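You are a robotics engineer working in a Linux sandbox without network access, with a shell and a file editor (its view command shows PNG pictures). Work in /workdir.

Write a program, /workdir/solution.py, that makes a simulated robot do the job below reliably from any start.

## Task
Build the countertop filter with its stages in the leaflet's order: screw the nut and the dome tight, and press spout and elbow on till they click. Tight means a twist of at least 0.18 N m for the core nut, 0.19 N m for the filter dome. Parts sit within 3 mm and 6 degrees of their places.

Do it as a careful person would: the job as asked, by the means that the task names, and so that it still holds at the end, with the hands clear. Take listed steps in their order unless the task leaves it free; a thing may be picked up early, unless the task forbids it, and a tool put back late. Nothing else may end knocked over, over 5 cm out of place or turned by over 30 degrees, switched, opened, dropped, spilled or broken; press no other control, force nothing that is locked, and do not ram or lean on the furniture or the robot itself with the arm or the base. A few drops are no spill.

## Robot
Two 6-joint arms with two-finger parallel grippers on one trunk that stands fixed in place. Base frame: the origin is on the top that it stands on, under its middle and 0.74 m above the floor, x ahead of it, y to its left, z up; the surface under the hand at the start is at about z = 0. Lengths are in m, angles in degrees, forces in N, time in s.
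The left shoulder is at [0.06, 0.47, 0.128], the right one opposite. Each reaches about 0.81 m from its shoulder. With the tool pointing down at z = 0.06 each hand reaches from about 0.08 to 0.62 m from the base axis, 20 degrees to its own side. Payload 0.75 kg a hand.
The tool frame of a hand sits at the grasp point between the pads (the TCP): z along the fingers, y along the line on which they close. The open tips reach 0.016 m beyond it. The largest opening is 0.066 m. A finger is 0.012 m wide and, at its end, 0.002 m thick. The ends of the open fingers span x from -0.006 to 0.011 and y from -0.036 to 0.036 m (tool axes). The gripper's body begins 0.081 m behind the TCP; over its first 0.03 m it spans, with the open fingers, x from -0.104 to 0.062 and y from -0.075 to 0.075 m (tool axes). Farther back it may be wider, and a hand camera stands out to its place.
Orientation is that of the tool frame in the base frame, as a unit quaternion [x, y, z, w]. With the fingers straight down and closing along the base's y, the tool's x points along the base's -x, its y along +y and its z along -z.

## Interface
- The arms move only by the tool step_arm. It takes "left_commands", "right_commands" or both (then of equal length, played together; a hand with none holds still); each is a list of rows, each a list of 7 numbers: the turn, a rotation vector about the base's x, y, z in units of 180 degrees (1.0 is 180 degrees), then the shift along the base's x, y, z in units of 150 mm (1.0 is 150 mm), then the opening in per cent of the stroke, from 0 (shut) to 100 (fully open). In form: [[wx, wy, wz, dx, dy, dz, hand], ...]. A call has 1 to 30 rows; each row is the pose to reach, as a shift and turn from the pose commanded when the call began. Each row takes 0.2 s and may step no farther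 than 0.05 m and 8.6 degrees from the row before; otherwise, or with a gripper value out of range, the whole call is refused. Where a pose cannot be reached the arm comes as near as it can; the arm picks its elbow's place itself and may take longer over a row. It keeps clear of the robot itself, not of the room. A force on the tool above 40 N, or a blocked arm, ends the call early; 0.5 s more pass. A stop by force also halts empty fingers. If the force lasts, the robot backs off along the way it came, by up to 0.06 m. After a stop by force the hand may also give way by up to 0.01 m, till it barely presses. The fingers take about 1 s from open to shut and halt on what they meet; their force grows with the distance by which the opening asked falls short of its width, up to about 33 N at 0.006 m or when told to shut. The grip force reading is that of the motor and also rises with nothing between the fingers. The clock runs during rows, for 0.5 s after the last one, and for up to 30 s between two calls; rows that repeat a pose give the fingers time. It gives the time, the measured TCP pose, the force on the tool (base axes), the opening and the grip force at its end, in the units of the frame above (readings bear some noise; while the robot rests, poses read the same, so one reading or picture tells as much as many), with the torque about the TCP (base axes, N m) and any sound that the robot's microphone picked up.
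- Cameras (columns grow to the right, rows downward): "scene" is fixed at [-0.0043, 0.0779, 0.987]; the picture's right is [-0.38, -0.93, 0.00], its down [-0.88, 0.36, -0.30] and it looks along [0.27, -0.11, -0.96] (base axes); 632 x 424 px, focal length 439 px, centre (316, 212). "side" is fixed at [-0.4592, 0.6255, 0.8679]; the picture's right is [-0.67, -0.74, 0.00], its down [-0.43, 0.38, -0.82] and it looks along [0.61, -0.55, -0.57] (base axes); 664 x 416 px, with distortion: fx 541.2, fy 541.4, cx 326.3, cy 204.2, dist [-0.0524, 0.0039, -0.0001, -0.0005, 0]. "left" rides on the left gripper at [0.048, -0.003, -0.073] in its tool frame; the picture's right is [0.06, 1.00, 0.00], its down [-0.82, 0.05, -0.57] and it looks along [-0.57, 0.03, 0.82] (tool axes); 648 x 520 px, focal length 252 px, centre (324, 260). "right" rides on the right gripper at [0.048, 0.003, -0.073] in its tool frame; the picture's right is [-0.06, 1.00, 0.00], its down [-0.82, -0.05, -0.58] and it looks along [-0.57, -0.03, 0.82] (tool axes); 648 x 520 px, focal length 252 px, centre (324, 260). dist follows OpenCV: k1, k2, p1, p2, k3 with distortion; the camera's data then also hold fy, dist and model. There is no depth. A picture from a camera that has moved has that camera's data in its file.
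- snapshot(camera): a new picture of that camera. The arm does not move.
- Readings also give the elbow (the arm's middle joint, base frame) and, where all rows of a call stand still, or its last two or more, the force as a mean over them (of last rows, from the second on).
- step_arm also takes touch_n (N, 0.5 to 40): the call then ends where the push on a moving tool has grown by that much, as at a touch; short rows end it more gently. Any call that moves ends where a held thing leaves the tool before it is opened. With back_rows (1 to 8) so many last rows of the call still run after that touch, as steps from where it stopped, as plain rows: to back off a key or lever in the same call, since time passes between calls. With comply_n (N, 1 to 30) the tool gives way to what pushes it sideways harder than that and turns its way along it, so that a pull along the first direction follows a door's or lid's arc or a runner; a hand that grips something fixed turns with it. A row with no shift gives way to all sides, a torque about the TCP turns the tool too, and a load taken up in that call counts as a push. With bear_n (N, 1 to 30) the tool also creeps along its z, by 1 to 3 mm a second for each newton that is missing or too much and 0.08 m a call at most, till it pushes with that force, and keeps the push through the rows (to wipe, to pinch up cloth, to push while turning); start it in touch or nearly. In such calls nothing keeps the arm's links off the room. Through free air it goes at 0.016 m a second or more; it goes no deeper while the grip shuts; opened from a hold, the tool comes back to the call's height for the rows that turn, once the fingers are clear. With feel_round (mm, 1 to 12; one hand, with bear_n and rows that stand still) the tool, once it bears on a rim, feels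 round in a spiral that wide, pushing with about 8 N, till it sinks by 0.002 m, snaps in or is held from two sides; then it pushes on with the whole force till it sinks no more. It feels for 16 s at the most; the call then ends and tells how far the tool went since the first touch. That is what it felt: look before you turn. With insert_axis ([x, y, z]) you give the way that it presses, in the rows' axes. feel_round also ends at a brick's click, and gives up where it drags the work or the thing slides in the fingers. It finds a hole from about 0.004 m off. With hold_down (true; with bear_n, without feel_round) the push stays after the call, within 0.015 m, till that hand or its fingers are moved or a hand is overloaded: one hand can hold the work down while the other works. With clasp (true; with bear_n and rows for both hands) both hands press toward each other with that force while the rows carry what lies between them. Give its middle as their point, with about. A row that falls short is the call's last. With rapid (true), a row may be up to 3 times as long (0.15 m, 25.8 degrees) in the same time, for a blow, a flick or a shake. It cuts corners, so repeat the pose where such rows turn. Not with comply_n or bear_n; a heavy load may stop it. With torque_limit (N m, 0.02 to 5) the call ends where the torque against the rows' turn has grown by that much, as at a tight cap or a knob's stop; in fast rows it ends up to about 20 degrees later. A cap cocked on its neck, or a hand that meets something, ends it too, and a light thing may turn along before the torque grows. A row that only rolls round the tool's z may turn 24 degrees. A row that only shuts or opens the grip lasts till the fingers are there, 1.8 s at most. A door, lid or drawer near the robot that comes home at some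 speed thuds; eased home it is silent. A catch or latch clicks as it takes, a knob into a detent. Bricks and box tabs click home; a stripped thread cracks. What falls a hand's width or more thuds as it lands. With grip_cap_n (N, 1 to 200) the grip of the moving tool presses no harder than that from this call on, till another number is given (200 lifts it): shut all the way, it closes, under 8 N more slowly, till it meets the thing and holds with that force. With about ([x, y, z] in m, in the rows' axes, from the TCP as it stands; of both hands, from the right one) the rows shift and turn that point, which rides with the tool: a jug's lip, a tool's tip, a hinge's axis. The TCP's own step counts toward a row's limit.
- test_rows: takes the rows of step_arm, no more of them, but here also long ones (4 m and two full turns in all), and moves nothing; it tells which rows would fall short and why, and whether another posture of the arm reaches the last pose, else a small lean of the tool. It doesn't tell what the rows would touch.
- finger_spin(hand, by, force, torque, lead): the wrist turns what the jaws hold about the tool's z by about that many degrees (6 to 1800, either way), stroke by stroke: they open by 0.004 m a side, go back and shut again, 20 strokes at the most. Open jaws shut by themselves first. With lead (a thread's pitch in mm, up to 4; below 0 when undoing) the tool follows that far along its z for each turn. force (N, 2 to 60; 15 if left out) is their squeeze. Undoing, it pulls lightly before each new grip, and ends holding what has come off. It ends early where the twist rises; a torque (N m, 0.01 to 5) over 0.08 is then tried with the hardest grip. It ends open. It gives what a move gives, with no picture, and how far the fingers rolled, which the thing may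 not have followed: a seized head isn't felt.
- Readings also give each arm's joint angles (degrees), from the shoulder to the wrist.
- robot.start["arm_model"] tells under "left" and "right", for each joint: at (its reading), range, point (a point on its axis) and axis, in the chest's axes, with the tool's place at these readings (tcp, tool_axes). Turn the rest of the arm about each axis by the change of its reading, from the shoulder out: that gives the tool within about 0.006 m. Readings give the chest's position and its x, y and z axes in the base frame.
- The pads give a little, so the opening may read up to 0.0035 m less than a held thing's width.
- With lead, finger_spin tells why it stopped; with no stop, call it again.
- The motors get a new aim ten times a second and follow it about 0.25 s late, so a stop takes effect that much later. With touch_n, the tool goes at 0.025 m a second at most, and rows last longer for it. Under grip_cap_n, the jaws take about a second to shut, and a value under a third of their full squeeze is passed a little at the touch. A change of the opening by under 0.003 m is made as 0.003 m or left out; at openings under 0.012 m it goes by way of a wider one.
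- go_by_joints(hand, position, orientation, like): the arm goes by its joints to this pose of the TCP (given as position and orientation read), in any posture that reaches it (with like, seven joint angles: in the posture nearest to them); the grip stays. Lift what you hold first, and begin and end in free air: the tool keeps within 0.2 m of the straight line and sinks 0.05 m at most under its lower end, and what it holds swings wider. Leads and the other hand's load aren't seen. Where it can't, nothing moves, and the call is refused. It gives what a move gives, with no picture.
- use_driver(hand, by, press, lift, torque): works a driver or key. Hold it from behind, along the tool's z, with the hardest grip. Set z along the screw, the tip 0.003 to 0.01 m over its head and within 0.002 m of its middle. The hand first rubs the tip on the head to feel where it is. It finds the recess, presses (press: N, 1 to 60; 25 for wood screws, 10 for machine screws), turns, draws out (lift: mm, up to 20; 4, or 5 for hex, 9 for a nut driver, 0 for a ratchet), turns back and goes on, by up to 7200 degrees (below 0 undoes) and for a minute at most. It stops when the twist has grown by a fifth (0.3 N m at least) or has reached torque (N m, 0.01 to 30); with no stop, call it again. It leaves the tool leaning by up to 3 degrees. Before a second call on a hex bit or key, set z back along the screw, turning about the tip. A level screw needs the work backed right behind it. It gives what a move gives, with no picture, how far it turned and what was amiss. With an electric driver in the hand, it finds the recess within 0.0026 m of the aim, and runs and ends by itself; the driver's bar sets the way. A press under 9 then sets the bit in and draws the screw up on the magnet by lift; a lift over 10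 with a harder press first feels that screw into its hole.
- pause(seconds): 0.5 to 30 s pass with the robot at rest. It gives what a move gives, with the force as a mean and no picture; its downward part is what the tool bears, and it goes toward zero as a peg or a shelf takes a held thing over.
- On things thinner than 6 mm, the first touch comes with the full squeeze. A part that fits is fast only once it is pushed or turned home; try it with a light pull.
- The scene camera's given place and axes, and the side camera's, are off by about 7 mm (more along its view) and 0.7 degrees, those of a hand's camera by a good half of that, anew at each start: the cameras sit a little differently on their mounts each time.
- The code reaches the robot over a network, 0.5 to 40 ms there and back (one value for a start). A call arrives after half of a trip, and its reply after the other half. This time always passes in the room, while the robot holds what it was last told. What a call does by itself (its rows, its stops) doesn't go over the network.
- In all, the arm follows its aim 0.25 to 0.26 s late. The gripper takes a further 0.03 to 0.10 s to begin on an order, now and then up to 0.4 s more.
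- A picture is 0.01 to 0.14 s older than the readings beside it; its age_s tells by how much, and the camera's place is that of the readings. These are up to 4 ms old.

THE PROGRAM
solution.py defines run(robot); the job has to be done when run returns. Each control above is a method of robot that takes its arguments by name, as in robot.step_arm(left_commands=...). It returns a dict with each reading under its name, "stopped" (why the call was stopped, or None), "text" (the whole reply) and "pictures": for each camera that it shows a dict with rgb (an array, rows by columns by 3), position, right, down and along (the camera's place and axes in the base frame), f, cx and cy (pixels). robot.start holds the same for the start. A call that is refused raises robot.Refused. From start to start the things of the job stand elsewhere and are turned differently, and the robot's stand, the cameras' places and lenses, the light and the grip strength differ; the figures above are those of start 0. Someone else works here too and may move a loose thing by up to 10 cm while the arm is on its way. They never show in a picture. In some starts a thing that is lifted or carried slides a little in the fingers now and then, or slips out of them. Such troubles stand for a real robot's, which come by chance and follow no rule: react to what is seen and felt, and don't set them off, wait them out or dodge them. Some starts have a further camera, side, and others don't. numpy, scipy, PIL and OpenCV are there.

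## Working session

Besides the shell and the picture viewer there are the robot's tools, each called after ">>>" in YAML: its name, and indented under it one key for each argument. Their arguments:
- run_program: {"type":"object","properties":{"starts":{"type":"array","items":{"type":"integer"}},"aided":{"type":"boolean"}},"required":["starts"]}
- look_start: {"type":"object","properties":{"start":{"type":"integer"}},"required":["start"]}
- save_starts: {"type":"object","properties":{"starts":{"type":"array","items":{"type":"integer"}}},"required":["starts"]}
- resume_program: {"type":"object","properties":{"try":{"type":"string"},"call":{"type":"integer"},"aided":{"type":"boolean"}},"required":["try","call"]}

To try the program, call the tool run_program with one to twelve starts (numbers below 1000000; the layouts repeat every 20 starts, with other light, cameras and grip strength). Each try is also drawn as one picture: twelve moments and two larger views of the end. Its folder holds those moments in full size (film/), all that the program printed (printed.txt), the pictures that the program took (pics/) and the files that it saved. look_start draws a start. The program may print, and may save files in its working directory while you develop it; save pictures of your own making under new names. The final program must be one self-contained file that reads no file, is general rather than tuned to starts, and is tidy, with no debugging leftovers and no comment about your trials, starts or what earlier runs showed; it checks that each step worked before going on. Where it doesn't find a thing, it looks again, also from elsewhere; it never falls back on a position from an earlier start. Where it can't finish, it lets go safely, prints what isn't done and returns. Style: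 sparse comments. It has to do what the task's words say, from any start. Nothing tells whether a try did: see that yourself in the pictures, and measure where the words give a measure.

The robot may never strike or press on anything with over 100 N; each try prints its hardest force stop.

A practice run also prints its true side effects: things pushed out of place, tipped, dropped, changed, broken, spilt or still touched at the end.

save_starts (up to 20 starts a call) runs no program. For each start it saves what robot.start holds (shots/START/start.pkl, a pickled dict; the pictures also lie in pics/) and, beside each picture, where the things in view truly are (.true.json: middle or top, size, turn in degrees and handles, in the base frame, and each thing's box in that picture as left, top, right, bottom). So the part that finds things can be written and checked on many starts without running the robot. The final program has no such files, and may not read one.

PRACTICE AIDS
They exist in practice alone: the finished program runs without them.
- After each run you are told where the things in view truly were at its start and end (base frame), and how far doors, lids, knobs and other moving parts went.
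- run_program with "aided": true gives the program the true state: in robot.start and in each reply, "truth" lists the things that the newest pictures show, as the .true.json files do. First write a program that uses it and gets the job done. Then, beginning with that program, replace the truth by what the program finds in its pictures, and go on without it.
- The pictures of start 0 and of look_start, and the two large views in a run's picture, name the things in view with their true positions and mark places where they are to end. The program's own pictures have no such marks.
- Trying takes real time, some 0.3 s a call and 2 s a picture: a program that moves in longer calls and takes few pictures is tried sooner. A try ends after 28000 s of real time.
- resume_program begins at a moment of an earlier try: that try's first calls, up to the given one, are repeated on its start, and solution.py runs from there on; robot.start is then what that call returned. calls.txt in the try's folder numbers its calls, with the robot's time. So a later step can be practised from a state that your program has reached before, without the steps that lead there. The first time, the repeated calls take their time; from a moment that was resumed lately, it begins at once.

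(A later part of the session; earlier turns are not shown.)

>>> run_program:
  starts: [52,53,54,55,57,58,59,64,66,67,76,83]

```text
start 52: the program ran to its end; ended at 1094 s after 694 calls; force stops 0; side effects: none; picture: runs/039_start52/film.png
truly, at the start (base frame, m): filter base middle [0.256, -0.006, 0.082], turned -46.0 degrees; core seal middle [0.293, 0.247, 0.014], turned 87.0 degrees; sediment stage middle [0.34, 0.179, 0.014], turned 87.0 degrees; alloy stage middle [0.257, 0.314, 0.014], turned 87.0 degrees; carbon stage middle [0.413, 0.24, 0.014], turned 87.0 degrees; mineral stage middle [0.25, 0.184, 0.014], turned 87.0 degrees; stone stage middle [0.347, 0.309, 0.014], turned 87.0 degrees; pressure plate middle [0.232, -0.198, 0.016], turned 90.0 degrees; core nut middle [0.231, -0.263, 0.011], turned -90.0 degrees; filter dome middle [0.387, -0.214, 0.086], turned -90.0 degrees; spout middle [0.358, -0.324, 0.075], turned -90.0 degrees; inlet elbow middle [0.266, -0.329, 0.021], turned -90.0 degrees; red tea towel middle [0.336, 0.475, 0.022], its own corners [[0.377, 0.457, 0.001], [0.431, 0.388, 0.044], [0.276, 0.451, 0.001], [0.337, 0.592, 0.001]], 21% lying open; stage tray middle [0.338, 0.244, 0.007], turned -93.0 degrees; countertop filter leaflet middle [0.595, -0.005, 0.133], turned -90.0 degrees; dome tray middle [0.316, -0.264, 0.016], turned -90.0 degrees
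truly, at the end (base frame, m): filter base middle [0.252, -0.011, 0.082], turned -40.0 degrees; core seal middle [0.251, -0.011, 0.04], turned -17.0 degrees; sediment stage middle [0.251, -0.012, 0.052], turned -21.0 degrees; alloy stage middle [0.252, -0.012, 0.072], turned -28.0 degrees; carbon stage middle [0.251, -0.012, 0.092], turned -48.0 degrees; mineral stage middle [0.251, -0.011, 0.112], turned -29.0 degrees; stone stage middle [0.252, -0.011, 0.132], turned -75.0 degrees; pressure plate middle [0.252, -0.011, 0.146], turned 105.0 degrees; core nut middle [0.252, -0.011, 0.157], turned -77.0 degrees; filter dome middle [0.252, -0.011, 0.106], turned -45.0 degrees; spout middle [0.268, -0.085, 0.102], turned -44.0 degrees; inlet elbow middle [0.21, 0.05, 0.047], turned -39.0 degrees; red tea towel middle [0.336, 0.475, 0.022], its own corners [[0.377, 0.457, 0.001], [0.431, 0.388, 0.044], [0.276, 0.451, 0.001], [0.337, 0.592, 0.001]], 21% lying open; stage tray middle [0.338, 0.244, 0.007], turned -93.0 degrees; dome tray middle [0.316, -0.264, 0.016], turned -91.0 degrees

start 53: the program ran to its end; ended at 73 s after 26 calls; force stops 0; side effects: none; picture: runs/039_start53/film.png
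truly, at the start (base frame, m): filter base middle [0.358, -0.058, 0.082], turned 40.0 degrees; core seal middle [0.293, 0.183, 0.014], turned 96.0 degrees; sediment stage middle [0.349, 0.124, 0.014], turned 96.0 degrees; alloy stage middle [0.247, 0.244, 0.014], turned 96.0 degrees; carbon stage middle [0.412, 0.195, 0.014], turned 96.0 degrees; mineral stage middle [0.259, 0.115, 0.014], turned 96.0 degrees; stone stage middle [0.336, 0.253, 0.014], turned 96.0 degrees; pressure plate middle [0.241, -0.237, 0.016], turned 92.0 degrees; core nut middle [0.243, -0.302, 0.011], turned -88.0 degrees; filter dome middle [0.396, -0.246, 0.086], turned -88.0 degrees; spout middle [0.373, -0.357, 0.075], turned -87.0 degrees; inlet elbow middle [0.281, -0.366, 0.021], turned -88.0 degrees; stage tray middle [0.338, 0.188, 0.007], turned -84.0 degrees; dome tray middle [0.328, -0.298, 0.016], turned -88.0 degrees; countertop filter leaflet middle [0.595, -0.055, 0.133], turned -90.0 degrees; red tea towel middle [0.336, 0.425, 0.022], its own corners [[0.377, 0.407, 0.001], [0.431, 0.338, 0.044], [0.276, 0.401, 0.001], [0.337, 0.542, 0.001]], 21% lying open
truly, at the end (base frame, m): filter base middle [0.358, -0.058, 0.082], turned 40.0 degrees; core seal middle [0.293, 0.183, 0.014], turned 96.0 degrees; sediment stage middle [0.349, 0.124, 0.014], turned 96.0 degrees; alloy stage middle [0.247, 0.244, 0.014], turned 96.0 degrees; carbon stage middle [0.412, 0.195, 0.014], turned 96.0 degrees; mineral stage middle [0.259, 0.115, 0.014], turned 96.0 degrees; stone stage middle [0.336, 0.253, 0.014], turned 96.0 degrees; pressure plate middle [0.241, -0.237, 0.016], turned 92.0 degrees; core nut middle [0.243, -0.302, 0.011], turned -88.0 degrees; filter dome middle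 [0.396, -0.246, 0.086], turned -88.0 degrees; spout middle [0.373, -0.357, 0.075], turned -87.0 degrees; inlet elbow middle [0.281, -0.366, 0.021], turned -88.0 degrees; red tea towel middle [0.336, 0.425, 0.022], its own corners [[0.377, 0.407, 0.001], [0.431, 0.338, 0.044], [0.276, 0.401, 0.001], [0.337, 0.542, 0.001]], 21% lying open; dome tray middle [0.328, -0.298, 0.016], turned -88.0 degrees; stage tray middle [0.338, 0.188, 0.007], turned -84.0 degrees
Not done: core seal, sediment stage, alloy stage, carbon stage, mineral stage, stone stage, pressure plate, core nut, filter dome, spout, inlet elbow (the left camera does not show the base where it should be).

start 54: the program ran to its end; ended at 1163 s after 774 calls; force stops 0; side effects: none; picture: runs/039_start54/film.png
truly, at the start (base frame, m): filter base middle [0.243, -0.05, 0.082], turned 59.0 degrees; core seal middle [0.298, 0.191, 0.014], turned 91.0 degrees; sediment stage middle [0.348, 0.127, 0.014], turned 91.0 degrees; alloy stage middle [0.257, 0.256, 0.014], turned 91.0 degrees; carbon stage middle [0.418, 0.193, 0.014], turned 91.0 degrees; mineral stage middle [0.258, 0.126, 0.014], turned 91.0 degrees; stone stage middle [0.347, 0.257, 0.014], turned 91.0 degrees; pressure plate middle [0.231, -0.252, 0.016], turned 91.0 degrees; core nut middle [0.231, -0.317, 0.011], turned -89.0 degrees; filter dome middle [0.386, -0.265, 0.086], turned -89.0 degrees; spout middle [0.359, -0.376, 0.075], turned -89.0 degrees; inlet elbow middle [0.267, -0.382, 0.021], turned -89.0 degrees; stage tray middle [0.343, 0.192, 0.007], turned -89.0 degrees; dome tray middle [0.316, -0.316, 0.016], turned -89.0 degrees; countertop filter leaflet middle [0.595, -0.055, 0.133],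 turned -90.0 degrees; red tea towel middle [0.336, 0.425, 0.022], its own corners [[0.376, 0.407, 0.001], [0.431, 0.338, 0.044], [0.276, 0.401, 0.001], [0.336, 0.542, 0.001]], 21% lying open
truly, at the end (base frame, m): filter base middle [0.237, -0.05, 0.082], turned 61.0 degrees; core seal middle [0.237, -0.049, 0.04], turned 170.0 degrees; sediment stage middle [0.236, -0.05, 0.052], turned 161.0 degrees; alloy stage middle [0.236, -0.05, 0.072], turned -162.0 degrees; carbon stage middle [0.236, -0.05, 0.092], turned -49.0 degrees; mineral stage middle [0.236, -0.05, 0.112], turned -143.0 degrees; stone stage middle [0.236, -0.049, 0.132], turned -169.0 degrees; pressure plate middle [0.237, -0.05, 0.146], turned 103.0 degrees; core nut middle [0.237, -0.05, 0.157], turned -71.0 degrees; filter dome middle [0.237, -0.05, 0.106], turned -1.0 degrees; spout middle [0.307, -0.018, 0.102], turned 62.0 degrees; inlet elbow middle [0.185, -0.102, 0.047], turned 61.0 degrees; red tea towel middle [0.336, 0.425, 0.022], its own corners [[0.376, 0.407, 0.001], [0.431, 0.338, 0.044], [0.276, 0.401, 0.001], [0.336, 0.542, 0.001]], 21% lying open; dome tray middle [0.317, -0.315, 0.016], turned -89.0 degrees; stage tray middle [0.343, 0.192, 0.007], turned -89.0 degrees

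start 55: the program ran to its end; ended at 1250 s after 774 calls; force stops 0; side effects: none; picture: runs/039_start55/film.png
truly, at the start (base frame, m): filter base middle [0.291, -0.082, 0.082], turned 159.0 degrees; core seal middle [0.293, 0.173, 0.014], turned 94.0 degrees; sediment stage middle [0.347, 0.112, 0.014], turned 94.0 degrees; alloy stage middle [0.248, 0.235, 0.014], turned 94.0 degrees; carbon stage middle [0.412, 0.181, 0.014], turned 94.0 degrees; mineral stage middle [0.257, 0.106, 0.014], turned 94.0 degrees; stone stage middle [0.338, 0.241, 0.014], turned 94.0 degrees; pressure plate middle [0.215, -0.242, 0.016], turned 90.0 degrees; core nut middle [0.215, -0.307, 0.011], turned -90.0 degrees; filter dome middle [0.37, -0.257, 0.086], turned -90.0 degrees; spout middle [0.342, -0.368, 0.075], turned -90.0 degrees; inlet elbow middle [0.25, -0.373, 0.021], turned -90.0 degrees; stage tray middle [0.337, 0.176, 0.007], turned -86.0 degrees; dome tray middle [0.3, -0.307, 0.016], turned -90.0 degrees; countertop filter leaflet middle [0.595, -0.055, 0.133], turned -90.0 degrees; red tea towel middle [0.336, 0.425, 0.022], its own corners [[0.377, 0.407, 0.001], [0.431, 0.338, 0.044], [0.276, 0.401, 0.001], [0.337, 0.542, 0.001]], 21% lying open
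truly, at the end (base frame, m): filter base middle [0.29, -0.084, 0.082], turned 154.0 degrees; core seal middle [0.29, -0.083, 0.04], turned -26.0 degrees; sediment stage middle [0.29, -0.083, 0.052], turned -31.0 degrees; alloy stage middle [0.29, -0.084, 0.072], turned -42.0 degrees; carbon stage middle [0.29, -0.084, 0.092], turned -50.0 degrees; mineral stage middle [0.29, -0.084, 0.112], turned -41.0 degrees; stone stage middle [0.29, -0.084, 0.132], turned -57.0 degrees; pressure plate middle [0.291, -0.083, 0.146], turned 86.0 degrees; core nut middle [0.29, -0.084, 0.157], turned -100.0 degrees; filter dome middle [0.29, -0.084, 0.106], turned -7.0 degrees; spout middle [0.255, -0.016, 0.102], turned 151.0 degrees; inlet elbow middle [0.346, -0.132, 0.047], turned 155.0 degrees; red tea towel middle [0.336, 0.425, 0.022], its own corners [[0.377, 0.407, 0.001], [0.431, 0.338, 0.044], [0.276, 0.401, 0.001], [0.337, 0.542, 0.001]], 21% lying open; dome tray middle [0.299, -0.308, 0.016], turned -90.0 degrees; stage tray middle [0.336, 0.177, 0.007], turned -86.0 degrees

start 57: the program ran to its end; ended at 1201 s after 760 calls; force stops 0; side effects: none; picture: runs/039_start57/film.png
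truly, at the start (base frame, m): filter base middle [0.339, -0.041, 0.082], turned 165.0 degrees; core seal middle [0.287, 0.175, 0.014], turned 89.0 degrees; sediment stage middle [0.335, 0.109, 0.014], turned 89.0 degrees; alloy stage middle [0.248, 0.241, 0.014], turned 89.0 degrees; carbon stage middle [0.407, 0.172, 0.014], turned 89.0 degrees; mineral stage middle [0.245, 0.111, 0.014], turned 89.0 degrees; stone stage middle [0.338, 0.239, 0.014], turned 89.0 degrees; pressure plate middle [0.245, -0.24, 0.016], turned 90.0 degrees; core nut middle [0.245, -0.305, 0.011], turned -90.0 degrees; filter dome middle [0.4, -0.255, 0.086], turned -90.0 degrees; spout middle [0.372, -0.365, 0.075], turned -90.0 degrees; inlet elbow middle [0.28, -0.371, 0.021], turned -90.0 degrees; stage tray middle [0.332, 0.174, 0.007], turned -91.0 degrees; red tea towel middle [0.336, 0.425, 0.022], its own corners [[0.376, 0.407, 0.001], [0.431, 0.338, 0.044], [0.276, 0.401, 0.001], [0.336, 0.542, 0.001]], 21% lying open; countertop filter leaflet middle [0.589, 0.012, 0.133], turned -91.0 degrees; dome tray middle [0.33, -0.305, 0.016], turned -90.0 degrees
truly, at the end (base frame, m): filter base middle [0.336, -0.041, 0.082], turned 165.0 degrees; core seal middle [0.337, -0.041, 0.04], turned 175.0 degrees; sediment stage middle [0.337, -0.041, 0.052], turned 178.0 degrees; alloy stage middle [0.336, -0.042, 0.072], turned -172.0 degrees; carbon stage middle [0.336, -0.042, 0.092], turned -44.0 degrees; mineral stage middle [0.336, -0.042, 0.112], turned -138.0 degrees; stone stage middle [0.336, -0.042, 0.132], turned -165.0 degrees; pressure plate middle [0.336, -0.041, 0.146], turned 91.0 degrees; core nut middle [0.336, -0.041, 0.157], turned -70.0 degrees; filter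 dome middle [0.336, -0.041, 0.106], turned -16.0 degrees; spout middle [0.288, 0.018, 0.102], turned 165.0 degrees; inlet elbow middle [0.4, -0.079, 0.047], turned 165.0 degrees; red tea towel middle [0.336, 0.425, 0.022], its own corners [[0.376, 0.407, 0.001], [0.431, 0.338, 0.044], [0.276, 0.401, 0.001], [0.336, 0.542, 0.001]], 21% lying open; dome tray middle [0.329, -0.306, 0.016], turned -90.0 degrees; stage tray middle [0.331, 0.176, 0.007], turned -91.0 degrees

start 58: the program ran to its end; ended at 1118 s after 690 calls; force stops 0; side effects: none; picture: runs/039_start58/film.png
truly, at the start (base frame, m): filter base middle [0.3, -0.054, 0.082], turned -54.0 degrees; core seal middle [0.285, 0.195, 0.014], turned 90.0 degrees; sediment stage middle [0.335, 0.13, 0.014], turned 90.0 degrees; alloy stage middle [0.245, 0.26, 0.014], turned 90.0 degrees; carbon stage middle [0.405, 0.195, 0.014], turned 90.0 degrees; mineral stage middle [0.245, 0.13, 0.014], turned 90.0 degrees; stone stage middle [0.335, 0.26, 0.014], turned 90.0 degrees; pressure plate middle [0.241, -0.238, 0.016], turned 87.0 degrees; core nut middle [0.237, -0.303, 0.011], turned -93.0 degrees; filter dome middle [0.395, -0.261, 0.086], turned -93.0 degrees; spout middle [0.361, -0.37, 0.075], turned -93.0 degrees; inlet elbow middle [0.268, -0.37, 0.021], turned -93.0 degrees; stage tray middle [0.33, 0.195, 0.007], turned -90.0 degrees; countertop filter leaflet middle [0.595, -0.055, 0.133], turned -90.0 degrees; dome tray middle [0.322, -0.307, 0.016], turned -93.0 degrees; red tea towel middle [0.336, 0.425, 0.022], its own corners [[0.377, 0.407, 0.001], [0.431, 0.338, 0.044], [0.276, 0.401, 0.001], [0.337, 0.542, 0.001]], 21% lying open
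truly, at the end (base frame, m): filter base middle [0.298, -0.052, 0.082], turned -53.0 degrees; core seal middle [0.297, -0.052, 0.04], turned -18.0 degrees; sediment stage middle [0.298, -0.052, 0.052], turned -43.0 degrees; alloy stage middle [0.297, -0.052, 0.072], turned -41.0 degrees; carbon stage middle [0.297, -0.052, 0.092], turned -48.0 degrees; mineral stage middle [0.297, -0.052, 0.112], turned -40.0 degrees; stone stage middle [0.297, -0.052, 0.132], turned -58.0 degrees; pressure plate middle [0.298, -0.052, 0.146], turned 99.0 degrees; core nut middle [0.298, -0.052, 0.157], turned -88.0 degrees; filter dome middle [0.298, -0.052, 0.106], turned -4.0 degrees; spout middle [0.299, -0.13, 0.102], turned -52.0 degrees; inlet elbow middle [0.271, 0.017, 0.047], turned -54.0 degrees; red tea towel middle [0.336, 0.425, 0.022], its own corners [[0.377, 0.407, 0.001], [0.431, 0.338, 0.044], [0.276, 0.401, 0.001], [0.337, 0.542, 0.001]], 21% lying open; dome tray middle [0.323, -0.307, 0.016], turned -93.0 degrees; stage tray middle [0.33, 0.195, 0.007], turned -90.0 degrees

start 59: the program ran to its end; ended at 1047 s after 659 calls; force stops 0; side effects: none; picture: runs/039_start59/film.png
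truly, at the start (base frame, m): filter base middle [0.307, -0.066, 0.082], turned -154.0 degrees; core seal middle [0.285, 0.195, 0.014], turned 90.0 degrees; sediment stage middle [0.335, 0.13, 0.014], turned 90.0 degrees; alloy stage middle [0.245, 0.26, 0.014], turned 90.0 degrees; carbon stage middle [0.405, 0.195, 0.014], turned 90.0 degrees; mineral stage middle [0.245, 0.13, 0.014], turned 90.0 degrees; stone stage middle [0.335, 0.26, 0.014], turned 90.0 degrees; pressure plate middle [0.233, -0.247, 0.016], turned 89.0 degrees; core nut middle [0.232, -0.312, 0.011], turned -91.0 degrees; filter dome middle [0.388, -0.264, 0.086], turned -91.0 degrees; spout middle [0.358, -0.374, 0.075], turned -91.0 degrees; inlet elbow middle [0.266, -0.378, 0.021], turned -91.0 degrees; stage tray middle [0.33, 0.195, 0.007], turned -90.0 degrees; countertop filter leaflet middle [0.573, -0.159, 0.133], turned -92.0 degrees; dome tray middle [0.317, -0.313, 0.016], turned -91.0 degrees; red tea towel middle [0.336, 0.425, 0.022], its own corners [[0.376, 0.407, 0.001], [0.431, 0.338, 0.044], [0.276, 0.401, 0.001], [0.336, 0.542, 0.001]], 21% lying open
truly, at the end (base frame, m): filter base middle [0.309, -0.067, 0.082], turned -157.0 degrees; core seal middle [0.309, -0.066, 0.04], turned -134.0 degrees; sediment stage middle [0.31, -0.067, 0.052], turned -172.0 degrees; alloy stage middle [0.31, -0.067, 0.072], turned -174.0 degrees; carbon stage middle [0.309, -0.066, 0.092], turned -63.0 degrees; mineral stage middle [0.31, -0.067, 0.112], turned -153.0 degrees; stone stage middle [0.31, -0.067, 0.132], turned -174.0 degrees; pressure plate middle [0.31, -0.067, 0.146], turned 87.0 degrees; core nut middle [0.309, -0.067, 0.157], turned -94.0 degrees; filter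 dome middle [0.309, -0.067, 0.106], turned -6.0 degrees; spout middle [0.234, -0.05, 0.102], turned -155.0 degrees; inlet elbow middle [0.383, -0.057, 0.047], turned -155.0 degrees; red tea towel middle [0.336, 0.425, 0.022], its own corners [[0.376, 0.407, 0.001], [0.431, 0.338, 0.044], [0.276, 0.401, 0.001], [0.336, 0.542, 0.001]], 21% lying open; dome tray middle [0.316, -0.315, 0.016], turned -91.0 degrees; stage tray middle [0.33, 0.195, 0.007], turned -90.0 degrees

start 64: the program ran to its end; ended at 1100 s after 698 calls; force stops 0; side effects: none; picture: runs/039_start64/film.png
truly, at the start (base frame, m): filter base middle [0.355, -0.043, 0.082], turned 96.0 degrees; core seal middle [0.298, 0.195, 0.014], turned 89.0 degrees; sediment stage middle [0.347, 0.13, 0.014], turned 89.0 degrees; alloy stage middle [0.259, 0.261, 0.014], turned 89.0 degrees; carbon stage middle [0.418, 0.193, 0.014], turned 89.0 degrees; mineral stage middle [0.257, 0.131, 0.014], turned 89.0 degrees; stone stage middle [0.349, 0.26, 0.014], turned 89.0 degrees; pressure plate middle [0.235, -0.239, 0.016], turned 83.0 degrees; core nut middle [0.228, -0.304, 0.011], turned -97.0 degrees; filter dome middle [0.388, -0.273, 0.086], turned -97.0 degrees; spout middle [0.347, -0.379, 0.075], turned -97.0 degrees; inlet elbow middle [0.255, -0.374, 0.021], turned -97.0 degrees; stage tray middle [0.343, 0.195, 0.007], turned -91.0 degrees; red tea towel middle [0.336, 0.425, 0.022], its own corners [[0.377, 0.407, 0.001], [0.431, 0.338, 0.044], [0.276, 0.401, 0.001], [0.337, 0.542, 0.001]], 21% lying open; dome tray middle [0.312, -0.314, 0.016], turned -97.0 degrees; countertop filter leaflet middle [0.595, -0.055, 0.133], turned -90.0 degrees
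truly, at the end (base frame, m): filter base middle [0.352, -0.044, 0.082], turned 99.0 degrees; core seal middle [0.352, -0.044, 0.04], turned 160.0 degrees; sediment stage middle [0.352, -0.044, 0.052], turned -165.0 degrees; alloy stage middle [0.351, -0.044, 0.072], turned -165.0 degrees; carbon stage middle [0.351, -0.044, 0.092], turned -44.0 degrees; mineral stage middle [0.352, -0.044, 0.112], turned -134.0 degrees; stone stage middle [0.352, -0.044, 0.132], turned -165.0 degrees; pressure plate middle [0.352, -0.044, 0.146], turned 81.0 degrees; core nut middle [0.352, -0.044, 0.157], turned -99.0 degrees; filter dome middle [0.352, -0.044, 0.106], turned -17.0 degrees; spout middle [0.387, 0.025, 0.102], turned 99.0 degrees; inlet elbow middle [0.343, -0.117, 0.047], turned 98.0 degrees; red tea towel middle [0.336, 0.425, 0.022], its own corners [[0.377, 0.407, 0.001], [0.431, 0.338, 0.044], [0.276, 0.401, 0.001], [0.337, 0.542, 0.001]], 21% lying open; dome tray middle [0.312, -0.315, 0.016], turned -97.0 degrees; stage tray middle [0.343, 0.195, 0.007], turned -91.0 degrees

start 66: the program ran to its end; ended at 1210 s after 801 calls; force stops 0; side effects: none; picture: runs/039_start66/film.png
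truly, at the start (base frame, m): filter base middle [0.306, -0.059, 0.082], turned -97.0 degrees; core seal middle [0.285, 0.195, 0.014], turned 90.0 degrees; sediment stage middle [0.335, 0.13, 0.014], turned 90.0 degrees; alloy stage middle [0.245, 0.26, 0.014], turned 90.0 degrees; carbon stage middle [0.405, 0.195, 0.014], turned 90.0 degrees; mineral stage middle [0.245, 0.13, 0.014], turned 90.0 degrees; stone stage middle [0.335, 0.26, 0.014], turned 90.0 degrees; pressure plate middle [0.23, -0.239, 0.016], turned 94.0 degrees; core nut middle [0.235, -0.304, 0.011], turned -86.0 degrees; filter dome middle [0.385, -0.243, 0.086], turned -86.0 degrees; spout middle [0.366, -0.355, 0.075], turned -86.0 degrees; inlet elbow middle [0.274, -0.367, 0.021], turned -86.0 degrees; stage tray middle [0.33, 0.195, 0.007], turned -90.0 degrees; dome tray middle [0.319, -0.298, 0.016], turned -86.0 degrees; countertop filter leaflet middle [0.58, -0.047, 0.133], turned -89.0 degrees; red tea towel middle [0.336, 0.425, 0.022], its own corners [[0.376, 0.407, 0.001], [0.431, 0.338, 0.044], [0.276, 0.401, 0.001], [0.336, 0.542, 0.001]], 21% lying open
truly, at the end (base frame, m): filter base middle [0.298, -0.057, 0.082], turned -103.0 degrees; core seal middle [0.298, -0.057, 0.04], turned -94.0 degrees; sediment stage middle [0.299, -0.057, 0.052], turned 174.0 degrees; alloy stage middle [0.298, -0.057, 0.072], turned -56.0 degrees; carbon stage middle [0.298, -0.056, 0.092], turned -64.0 degrees; mineral stage middle [0.298, -0.057, 0.112], turned -155.0 degrees; stone stage middle [0.299, -0.056, 0.132], turned -76.0 degrees; pressure plate middle [0.298, -0.056, 0.146], turned 99.0 degrees; core nut middle [0.298, -0.057, 0.157], turned -90.0 degrees; filter dome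 middle [0.298, -0.057, 0.106], turned -25.0 degrees; spout middle [0.24, -0.107, 0.102], turned -104.0 degrees; inlet elbow middle [0.333, 0.008, 0.047], turned -103.0 degrees; red tea towel middle [0.336, 0.425, 0.022], its own corners [[0.376, 0.407, 0.001], [0.431, 0.338, 0.044], [0.276, 0.401, 0.001], [0.336, 0.542, 0.001]], 21% lying open; dome tray middle [0.319, -0.297, 0.016], turned -86.0 degrees; stage tray middle [0.33, 0.195, 0.007], turned -90.0 degrees

start 67: the program ran to its end; ended at 1129 s after 732 calls; force stops 0; side effects: none; picture: runs/039_start67/film.png
truly, at the start (base frame, m): filter base middle [0.221, -0.039, 0.082], turned -111.0 degrees; core seal middle [0.285, 0.195, 0.014], turned 90.0 degrees; sediment stage middle [0.335, 0.13, 0.014], turned 90.0 degrees; alloy stage middle [0.245, 0.26, 0.014], turned 90.0 degrees; carbon stage middle [0.405, 0.195, 0.014], turned 90.0 degrees; mineral stage middle [0.245, 0.13, 0.014], turned 90.0 degrees; stone stage middle [0.335, 0.26, 0.014], turned 90.0 degrees; pressure plate middle [0.22, -0.253, 0.016], turned 91.0 degrees; core nut middle [0.221, -0.318, 0.011], turned -89.0 degrees; filter dome middle [0.375, -0.266, 0.086], turned -89.0 degrees; spout middle [0.348, -0.377, 0.075], turned -89.0 degrees; inlet elbow middle [0.256, -0.383, 0.021], turned -89.0 degrees; stage tray middle [0.33, 0.195, 0.007], turned -90.0 degrees; countertop filter leaflet middle [0.581, -0.103, 0.133], turned -91.0 degrees; dome tray middle [0.306, -0.317, 0.016], turned -89.0 degrees; red tea towel middle [0.336, 0.425, 0.022], its own corners [[0.376, 0.407, 0.001], [0.431, 0.338, 0.044], [0.276, 0.401, 0.001], [0.336, 0.542, 0.001]], 21% lying open
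truly, at the end (base frame, m): filter base middle [0.222, -0.038, 0.082], turned -114.0 degrees; core seal middle [0.221, -0.037, 0.04], turned -23.0 degrees; sediment stage middle [0.222, -0.037, 0.052], turned -26.0 degrees; alloy stage middle [0.222, -0.037, 0.072], turned -30.0 degrees; carbon stage middle [0.222, -0.037, 0.092], turned -74.0 degrees; mineral stage middle [0.222, -0.037, 0.112], turned -45.0 degrees; stone stage middle [0.222, -0.037, 0.132], turned -70.0 degrees; pressure plate middle [0.222, -0.038, 0.146], turned 111.0 degrees; core nut middle [0.222, -0.038, 0.157], turned -71.0 degrees; filter dome middle [0.222, -0.038, 0.106], turned 19.0 degrees; spout middle [0.154, -0.075, 0.102], turned -115.0 degrees; inlet elbow middle [0.269, 0.019, 0.047], turned -116.0 degrees; red tea towel middle [0.336, 0.425, 0.022], its own corners [[0.376, 0.407, 0.001], [0.431, 0.338, 0.044], [0.276, 0.401, 0.001], [0.336, 0.542, 0.001]], 21% lying open; dome tray middle [0.305, -0.317, 0.016], turned -89.0 degrees; stage tray middle [0.329, 0.196, 0.007], turned -90.0 degrees

start 76: the program ran to its end; ended at 1130 s after 711 calls; force stops 0; side effects: none; picture: runs/039_start76/film.png
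truly, at the start (base frame, m): filter base middle [0.375, -0.056, 0.082], turned 97.0 degrees; core seal middle [0.287, 0.183, 0.014], turned 90.0 degrees; sediment stage middle [0.338, 0.118, 0.014], turned 90.0 degrees; alloy stage middle [0.247, 0.247, 0.014], turned 90.0 degrees; carbon stage middle [0.407, 0.183, 0.014], turned 90.0 degrees; mineral stage middle [0.248, 0.117, 0.014], turned 90.0 degrees; stone stage middle [0.337, 0.248, 0.014], turned 90.0 degrees; pressure plate middle [0.23, -0.253, 0.016], turned 90.0 degrees; core nut middle [0.229, -0.318, 0.011], turned -90.0 degrees; filter dome middle [0.385, -0.269, 0.086], turned -90.0 degrees; spout middle [0.356, -0.379, 0.075], turned -90.0 degrees; inlet elbow middle [0.264, -0.384, 0.021], turned -90.0 degrees; stage tray middle [0.332, 0.183, 0.007], turned -90.0 degrees; countertop filter leaflet middle [0.59, 0.018, 0.133], turned -89.0 degrees; dome tray middle [0.314, -0.318, 0.016], turned -90.0 degrees; red tea towel middle [0.336, 0.425, 0.022], its own corners [[0.377, 0.407, 0.001], [0.431, 0.338, 0.044], [0.276, 0.401, 0.001], [0.337, 0.542, 0.001]], 21% lying open
truly, at the end (base frame, m): filter base middle [0.374, -0.058, 0.082], turned 99.0 degrees; core seal middle [0.373, -0.058, 0.04], turned -25.0 degrees; sediment stage middle [0.374, -0.058, 0.052], turned -43.0 degrees; alloy stage middle [0.374, -0.058, 0.072], turned -41.0 degrees; carbon stage middle [0.374, -0.058, 0.092], turned -46.0 degrees; mineral stage middle [0.374, -0.059, 0.112], turned -39.0 degrees; stone stage middle [0.374, -0.058, 0.132], turned -57.0 degrees; pressure plate middle [0.374, -0.058, 0.146], turned 91.0 degrees; core nut middle [0.374, -0.058, 0.157], turned -88.0 degrees; filter dome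 middle [0.374, -0.058, 0.106], turned -21.0 degrees; spout middle [0.409, 0.011, 0.102], turned 100.0 degrees; inlet elbow middle [0.366, -0.132, 0.047], turned 98.0 degrees; red tea towel middle [0.336, 0.425, 0.022], its own corners [[0.377, 0.407, 0.001], [0.431, 0.338, 0.044], [0.276, 0.401, 0.001], [0.337, 0.542, 0.001]], 21% lying open; dome tray middle [0.314, -0.319, 0.016], turned -90.0 degrees; stage tray middle [0.332, 0.183, 0.007], turned -90.0 degrees

start 83: the program ran to its end; ended at 1150 s after 694 calls; force stops 0; side effects: none; picture: runs/039_start83/film.png
truly, at the start (base frame, m): filter base middle [0.214, 0.047, 0.082], turned -37.0 degrees; core seal middle [0.235, 0.295, 0.014], turned 90.0 degrees; sediment stage middle [0.285, 0.23, 0.014], turned 90.0 degrees; alloy stage middle [0.195, 0.36, 0.014], turned 90.0 degrees; carbon stage middle [0.355, 0.295, 0.014], turned 90.0 degrees; mineral stage middle [0.195, 0.23, 0.014], turned 90.0 degrees; stone stage middle [0.285, 0.36, 0.014], turned 90.0 degrees; pressure plate middle [0.182, -0.144, 0.016], turned 89.0 degrees; core nut middle [0.18, -0.209, 0.011], turned -91.0 degrees; filter dome middle [0.336, -0.161, 0.086], turned -91.0 degrees; spout middle [0.306, -0.271, 0.075], turned -91.0 degrees; inlet elbow middle [0.214, -0.275, 0.021], turned -91.0 degrees; stage tray middle [0.28, 0.295, 0.007], turned -90.0 degrees; red tea towel middle [0.286, 0.525, 0.022], its own corners [[0.327, 0.507, 0.001], [0.381, 0.438, 0.044], [0.226, 0.501, 0.001], [0.287, 0.642, 0.001]], 21% lying open; dome tray middle [0.265, -0.21, 0.016], turned -91.0 degrees; countertop filter leaflet middle [0.54, 0.104, 0.133], turned -89.0 degrees
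truly, at the end (base frame, m): filter base middle [0.214, 0.046, 0.082], turned -37.0 degrees; core seal middle [0.214, 0.046, 0.04], turned 70.0 degrees; sediment stage middle [0.214, 0.045, 0.052], turned 90.0 degrees; alloy stage middle [0.214, 0.045, 0.072], turned 149.0 degrees; carbon stage middle [0.214, 0.046, 0.092], turned -99.0 degrees; mineral stage middle [0.214, 0.046, 0.112], turned 173.0 degrees; stone stage middle [0.214, 0.046, 0.132], turned 139.0 degrees; pressure plate middle [0.214, 0.046, 0.146], turned 88.0 degrees; core nut middle [0.214, 0.046, 0.157], turned -99.0 degrees; filter dome middle [0.214, 0.046, 0.106], turned -34.0 degrees; spout middle [0.236, -0.028, 0.102], turned -37.0 degrees; inlet elbow middle [0.17, 0.105, 0.047], turned -37.0 degrees; red tea towel middle [0.286, 0.525, 0.022], its own corners [[0.327, 0.507, 0.001], [0.381, 0.438, 0.044], [0.226, 0.501, 0.001], [0.287, 0.642, 0.001]], 21% lying open; stage tray middle [0.28, 0.295, 0.007], turned -90.0 degrees; dome tray middle [0.265, -0.211, 0.016], turned -91.0 degrees
```

```bash
cd /workdir; ls runs/039_start53 runs/039_start53/pics runs/039_start53/film; cat runs/039_start53/calls.txt | cut -c1-220; ls runs/039_start52; head -c 1500 runs/039_start52/calls.txt
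```

```text
runs/039_start53:
calls.txt
film
film.png
pics
printed.txt
solution.py

runs/039_start53/film:
00_0s.png
01_8s.png
02_18s.png
03_20s.png
04_29s.png
05_32s.png
06_43s.png
07_51s.png
08_53s.png
09_61s.png
10_71s.png
11_73s.png

runs/039_start53/pics:
000_left.json
000_left.png
000_right.json
000_right.png
000_scene.json
000_scene.png
000_side.json
000_side.png
004_scene.json
004_scene.png
005_left.json
005_left.png
009_scene.json
009_scene.png
010_left.json
010_left.png
014_scene.json
014_scene.png
015_left.json
015_left.png
019_scene.json
019_scene.png
020_left.json
020_left.png
024_scene.json
024_scene.png
025_left.json
025_left.png
029_scene.json
029_scene.png
030_left.json
030_left.png
1 3.6 s step_arm
2 7.5 s step_arm
3 7.5 s snapshot
4 18.0 s snapshot
5 19.5 s step_arm
6 20.4 s step_arm
7 20.5 s snapshot
8 29.2 s snapshot
9 30.7 s step_arm
10 31.6 s step_arm
11 31.7 s snapshot
12 40.1 s snapshot
13 41.6 s step_arm
14 42.5 s step_arm
15 42.5 s snapshot
16 50.5 s snapshot
17 51.9 s step_arm
18 52.8 s step_arm
19 52.9 s snapshot
20 60.6 s snapshot
21 62.1 s step_arm
22 63.0 s step_arm
23 63.0 s snapshot
24 70.8 s snapshot
25 72.3 s step_arm
26 73.2 s step_arm
calls.txt
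film
film.png
pics
printed.txt
solution.py
1 2.6 s step_arm
2 7.3 s step_arm
3 7.3 s snapshot
4 17.0 s snapshot
5 21.9 s step_arm
6 22.0 s snapshot
7 25.5 s step_arm
8 25.5 s snapshot
9 30.6 s step_arm
10 30.6 s snapshot
11 34.0 s step_arm
12 34.0 s snapshot
13 37.5 s step_arm
14 37.5 s snapshot
15 40.5 s step_arm
16 40.5 s snapshot
17 42.5 s step_arm
18 42.5 s snapshot
19 45.8 s step_arm
20 45.8 s snapshot
21 52.7 s step_arm
22 52.7 s snapshot
23 53.9 s step_arm
24 55.2 s step_arm
25 56.6 s step_arm
26 57.7 s step_arm
27 59.0 s step_arm
28 64.9 s step_arm
29 64.9 s snapshot
30 66.5 s step_arm
31 67.5 s step_arm
32 67.5 s snapshot
33 69.2 s step_arm
34 70.1 s step_arm
35 70.1 s snapshot
36 71.9 s step_arm
37 73.2 s step_arm
38 74.2 s step_arm
39 75.5 s step_arm
40 76.6 s step_arm
41 78.0 s step_arm
42 79.1 s step_arm
43 80.4 s step_arm
44 81.7 s step_arm
45 83.0 s step_arm
46 84.4 s step_arm
47 85.7 s step_arm
48 87.0 s step_arm
49 88.3 s step_arm
50 89.7 s step_arm
51 91.0 s step_arm
52 92.5 s step_arm
53 93.5 s step_arm
54 95.2 s step_arm
55 95.2 s snapshot
56 97.0 s step_arm
57 97.9 s step_arm
58 99.0 s step_arm
59 100.3 s step_arm
60 101.7 s step_arm
61 102.8 s step_arm
62 104.1 s step_arm
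63 105.7 s step_arm
64 107.2 s step_arm
65 107.2 s snapshot
66 111.0 s step_arm
67 111.0 s snapshot
68 117.8 s step_arm
69 117.8 s snapshot
70 119.0 s step_arm
71 120.3 s step_arm
72 121.7 s step_arm
73 123.0 s step_arm
74 124.5 s step_arm
75 125.8 s step_arm
76 132.3 s step_arm
77 132.3 s snapshot
78 134.6 s step_arm
79 135.5 s
```

View /workdir/runs/039_start53/film.png

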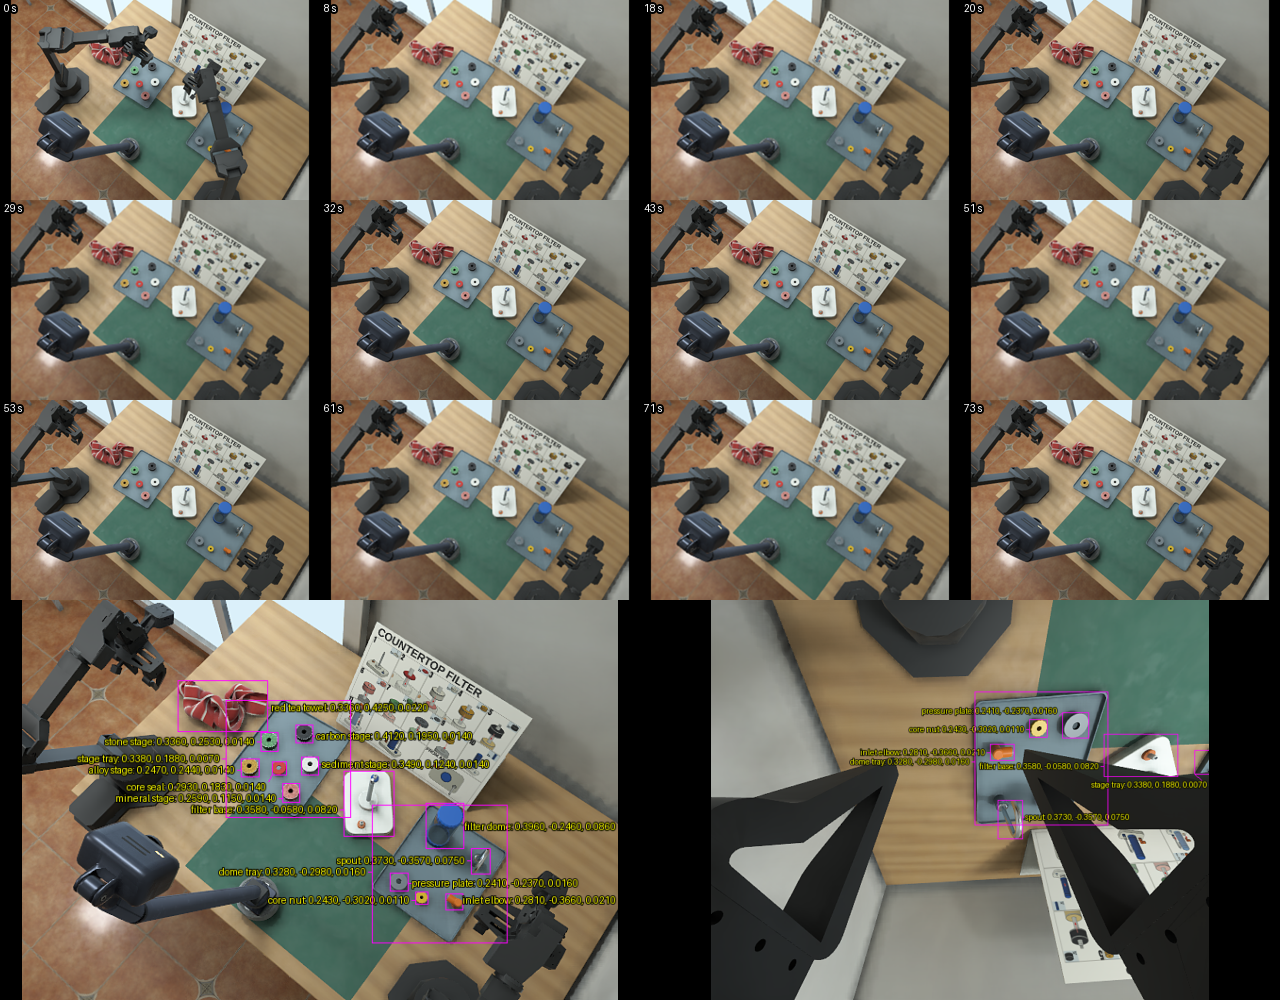

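```bash
cd /workdir; cat tools/sim.py | head -80; cat runs/039_start53/pics/004_scene.json; ls shots; ls tools
```

```text
# crude dry run: ideal robot with backlash, vision stubbed; only to catch exceptions and bad plans
exec(open('/workdir/tools/dev.py').read())
import traceback
st0=pickle.load(open('/workdir/shots/0/start.pkl','rb'))
PIC={c:dict(p) for c,p in st0['pictures'].items()}
class Sim:
    class Refused(Exception): pass
    def __init__(s,start):
        s.start=start; s.A={h:Arm(Fake(start),h) for h in('left','right')}
        s.cmd={h:frame(a.reading[:3,3]+0.008*Z,np.diag([-1.,1,-1])) for h,a in s.A.items()}; s.q={h:a.joints for h,a in s.A.items()}; s.qc=dict(s.q); s.w={h:0.066 for h in s.A}; s.t=0; s.text=''
    def reply(s):
        r=dict(t=s.t,stopped='the torque grew' if 'torque' in s.text else None,text=s.text); s.text=''
        for h,a in s.A.items():
            P=a.chain(s.q[h])[0]; j=np.zeros(7); j[a.JOINTS]=s.q[h]
            r.update({h+'_position':P[:3,3],h+'_orientation':Rotation.from_matrix(P[:3,:3]).as_quat(),h+'_joint angles':j,h+'_force':[0,0,0],h+'_ft_torque':[0,0,0],h+'_opening':s.w[h],h+'_gripper_force':0})
        DEV['t']=float(s.t); DEV['n']+=1
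        return r
    def step_arm(s,**k):
        for h,a in s.A.items():
            rows=k.get(h+'_commands')
            if rows is None: continue
            assert len(rows)<=30; P0=s.cmd[h]; prev=P0
            for r in np.array(rows):
                P=nudge(P0,np.r_[r[:3]*np.pi,r[3:6]*0.15]); g=gap(prev,P); prev=P
                if np.linalg.norm(g[3:])>0.05 or np.degrees(np.linalg.norm(g[:3]))>(24 if angle(unit(g[:3]),P[:3,2])%180<1 or angle(unit(g[:3]),-P[:3,2])<1 else 8.6): print('REFUSED',g); raise s.Refused('step')
                s.qc[h]=a.unchain(P,s.qc[h])[0]; qs=s.qc[h]+a.SAG*a.give(s.qc[h]); s.q[h]=np.clip(s.q[h],qs-a.SLACK,qs+a.SLACK)
                assert 0<=r[6]<=100.001
                s.w[h]=r[6]/100*0.066 if r[6]>0 else NOW[0].width-0.001; s.t+=0.2
            s.cmd[h]=P; s.t+=0.6
            if 'torque_limit' in k:
                s.strokes=getattr(s,'strokes',0)+1
                if s.strokes>2: s.text='torque'; JOB[0].mounted[NOW[0]]=NOW[0].seat
                if s.strokes>3: s.strokes=0
            if NOW[0] is ELBOW and not JOB[0].held and abs(rows[-1][6]-100*6/66)<0.1 and len(rows)==1: s.press=1
            elif getattr(s,'press',0) and a.chain(s.q[h])[0][2,3]<0.082: s.text='heard: snap'; s.press=0
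            if NOW[0] in (SPOUT,ELBOW) and JOB[0].held and (JOB[0].firm or NOW[0] is SPOUT) and a.chain(s.q[h])[0][2,3]+JOB[0].grasp[2,3]*0 and (JOB[0].arms[h].tool_at(s.q[h])@JOB[0].grasp)[2,3]<0.0295 and np.linalg.norm((JOB[0].arms[h].tool_at(s.q[h])@JOB[0].grasp-JOB[0].base@NOW[0].seat)[:2,3])<0.01: s.text='heard: snap'
        return s.reply()
    def finger_spin(s,**k): s.t+=20; s.text=SPUN; return s.reply()
    def pause(s,**k): return s.reply()
    def snapshot(s,camera):
        p=dict(PIC[camera])
        if camera in s.A:
            a=s.A[camera]; C=a.chain(s.q[camera])[0]@a.given_mount; p.update(position=C[:3,3],right=C[:3,0],down=C[:3,1],along=C[:3,2])
        return dict(pictures={camera:p},text='',stopped=None)
SPUN='the twist rose to 0.3 N m'
NOW=[SEAL]; JOB=[None]; TR={}
class Fit:
    def __init__(s,views,shape,start,sigma,prior=None,**k):
        s.pose=start; s.quality=.9; s.count=150; s.colour=.8; s.information=np.diag(spread(.1,.3)**-2.)
def search(views,shape,guess,sigma,count=0): return [guess]
def match(views,shape,poses,*a): return np.zeros(len(poses)) if shape is UPPER_SPOUT else -np.linalg.norm(gap(poses,JOB[0].base@SPOUT.seat if SPOUT in JOB[0].mounted else TR[SPOUT]),axis=1)
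def scan(view,shape,low,high,height,yaws,step,keep=4):
    for p in PARTS:
        if shape is p.shape or (p is SPOUT and shape is SOCKET): return [(0.6,TR[p])]
    return [(0.6,TR['base'])]
def note(*a): pass
def fit_spout(seen,shape,stances): return (JOB[0].where(SPOUT) if SPOUT in JOB[0].mounted else TR[SPOUT]),1
def truly(*a): pass
def checkpoint(job,tag,**k): log('=====',tag)
Arm.find_mount=lambda s: True
_pick=Job.pick
def pick(s,arm,part): NOW[0]=part; JOB[0]=s; return _pick(s,arm,part)
Job.pick=pick
_ct=Job.come_to
def come_to(s,*a): s.again=NOW[0] is SPOUT; return _ct(s,*a)
Job.come_to=come_to
for a in sys.argv[1:]:
    if a.endswith('.py'): exec(open(a).read())
for s in [int(a) for a in sys.argv[1:] if a.isdigit()] or range(20):
    T=truth(s); os.system('rm -f /workdir/v/log.txt'); DEV['n']=0; NOW[0]=SEAL
    TR['base']=upright(T['filter base']['centre'][:2]+[0],T['filter base']['yaw'])
    for p in PARTS:
        t=T.get(p.name) or dict(centre=[0.42,0.19,0],yaw=0)
        TR[p]=upright(t['centre'][:2]+[p.rests],t['yaw'])@frame(0.0256*Y if p is SPOUT else 0.009*X if p is ELBOW else ORIGIN)
    t0=time.time(); sim=Sim(pickle.load(open('/workdir/shots/%d/start.pkl'%s,'rb')))
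    try: run(sim)
    except Exception: traceback.print_exc(limit=-3)
    L=open('/workdir/v/log.txt').read().split('\n'); os.system('cp /workdir/v/log.txt /workdir/v/sim%d.txt'%s)
    tight=[l[:4]+l.split('margin')[1].split()[0] for l in L if 'margin -' in l]+['D'+L[k+1][:3]+':'+L[k+1].split()[-1] for k,l in enumerate(L) if 'detour' in l]; plans=[l.split()[-1] for l in L if ' plan ' in l]
    print(s,'calls',DEV['n'],'t %.0f'%sim.t,'cpu %.0f'%(time.time()-t0),'tight',tight,'plans',' '.join(plans[-2:]),[l[10:] for l in L if 'TROUBLE' in l][:3],flush=True)
{"position": [-0.0882, -0.2825, 1.3149], "right": [0.6261, -0.7797, 0.0], "down": [-0.7277, -0.5843, -0.3591], "along": [0.28, 0.2249, -0.9333], "f": 582.5, "cx": 316.0, "cy": 212.0, "age_s": 0.044}0
1
10
11
12
13
14
15
16
17
18
19
2
3
4
5
6
7
8
9
abs1.py
abs2.py
an2.py
an2b.py
build.py
c1.py
c2.py
c3.py
c4.py
c5.py
c6.py
c7.py
c8.py
crop.py
dev.py
ed.py
fitlib.py
fits.py
g1.py
g2.py
g3.py
g4.py
g5.py
g6.py
g7.py
g8.py
h1.py
k1.py
k10.py
k11.py
k2.py
k3.py
k4.py
k5.py
k6.py
k7.py
k8.py
k9.py
lagan.py
lint.py
logm.py
mont.py
pert.py
pics.py
reach1.py
s1.py
s2.py
s3.py
s4.py
s5.py
s6.py
shapefit.py
show.sh
sim.py
sp1.py
sp2.py
st1.py
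stiff.py
strokes.py
t1.py
t2.py
t3.py
t4.py
t5.py
t6.py
t7.py
tr.py
truth.py
u1.py
u2.py
u3.py
u4.py
vis1.py
```

View /workdir/runs/039_start53/pics/004_scene.png

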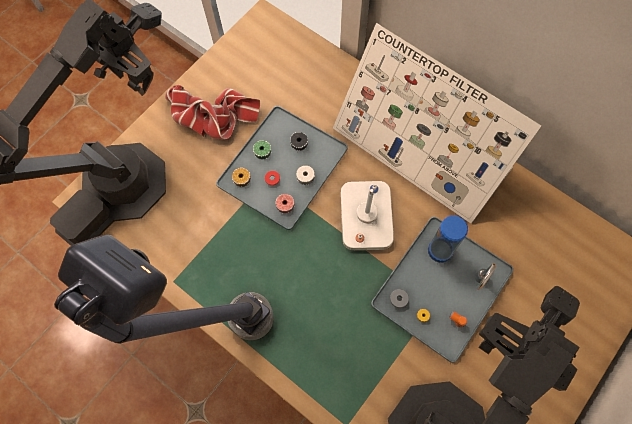

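>>> save_starts:
  starts: [53]

```text
shots/53: start.pkl, pics/000_scene.true.json, pics/000_right.true.json, pics/000_left.true.json, pics/000_side.true.json
```

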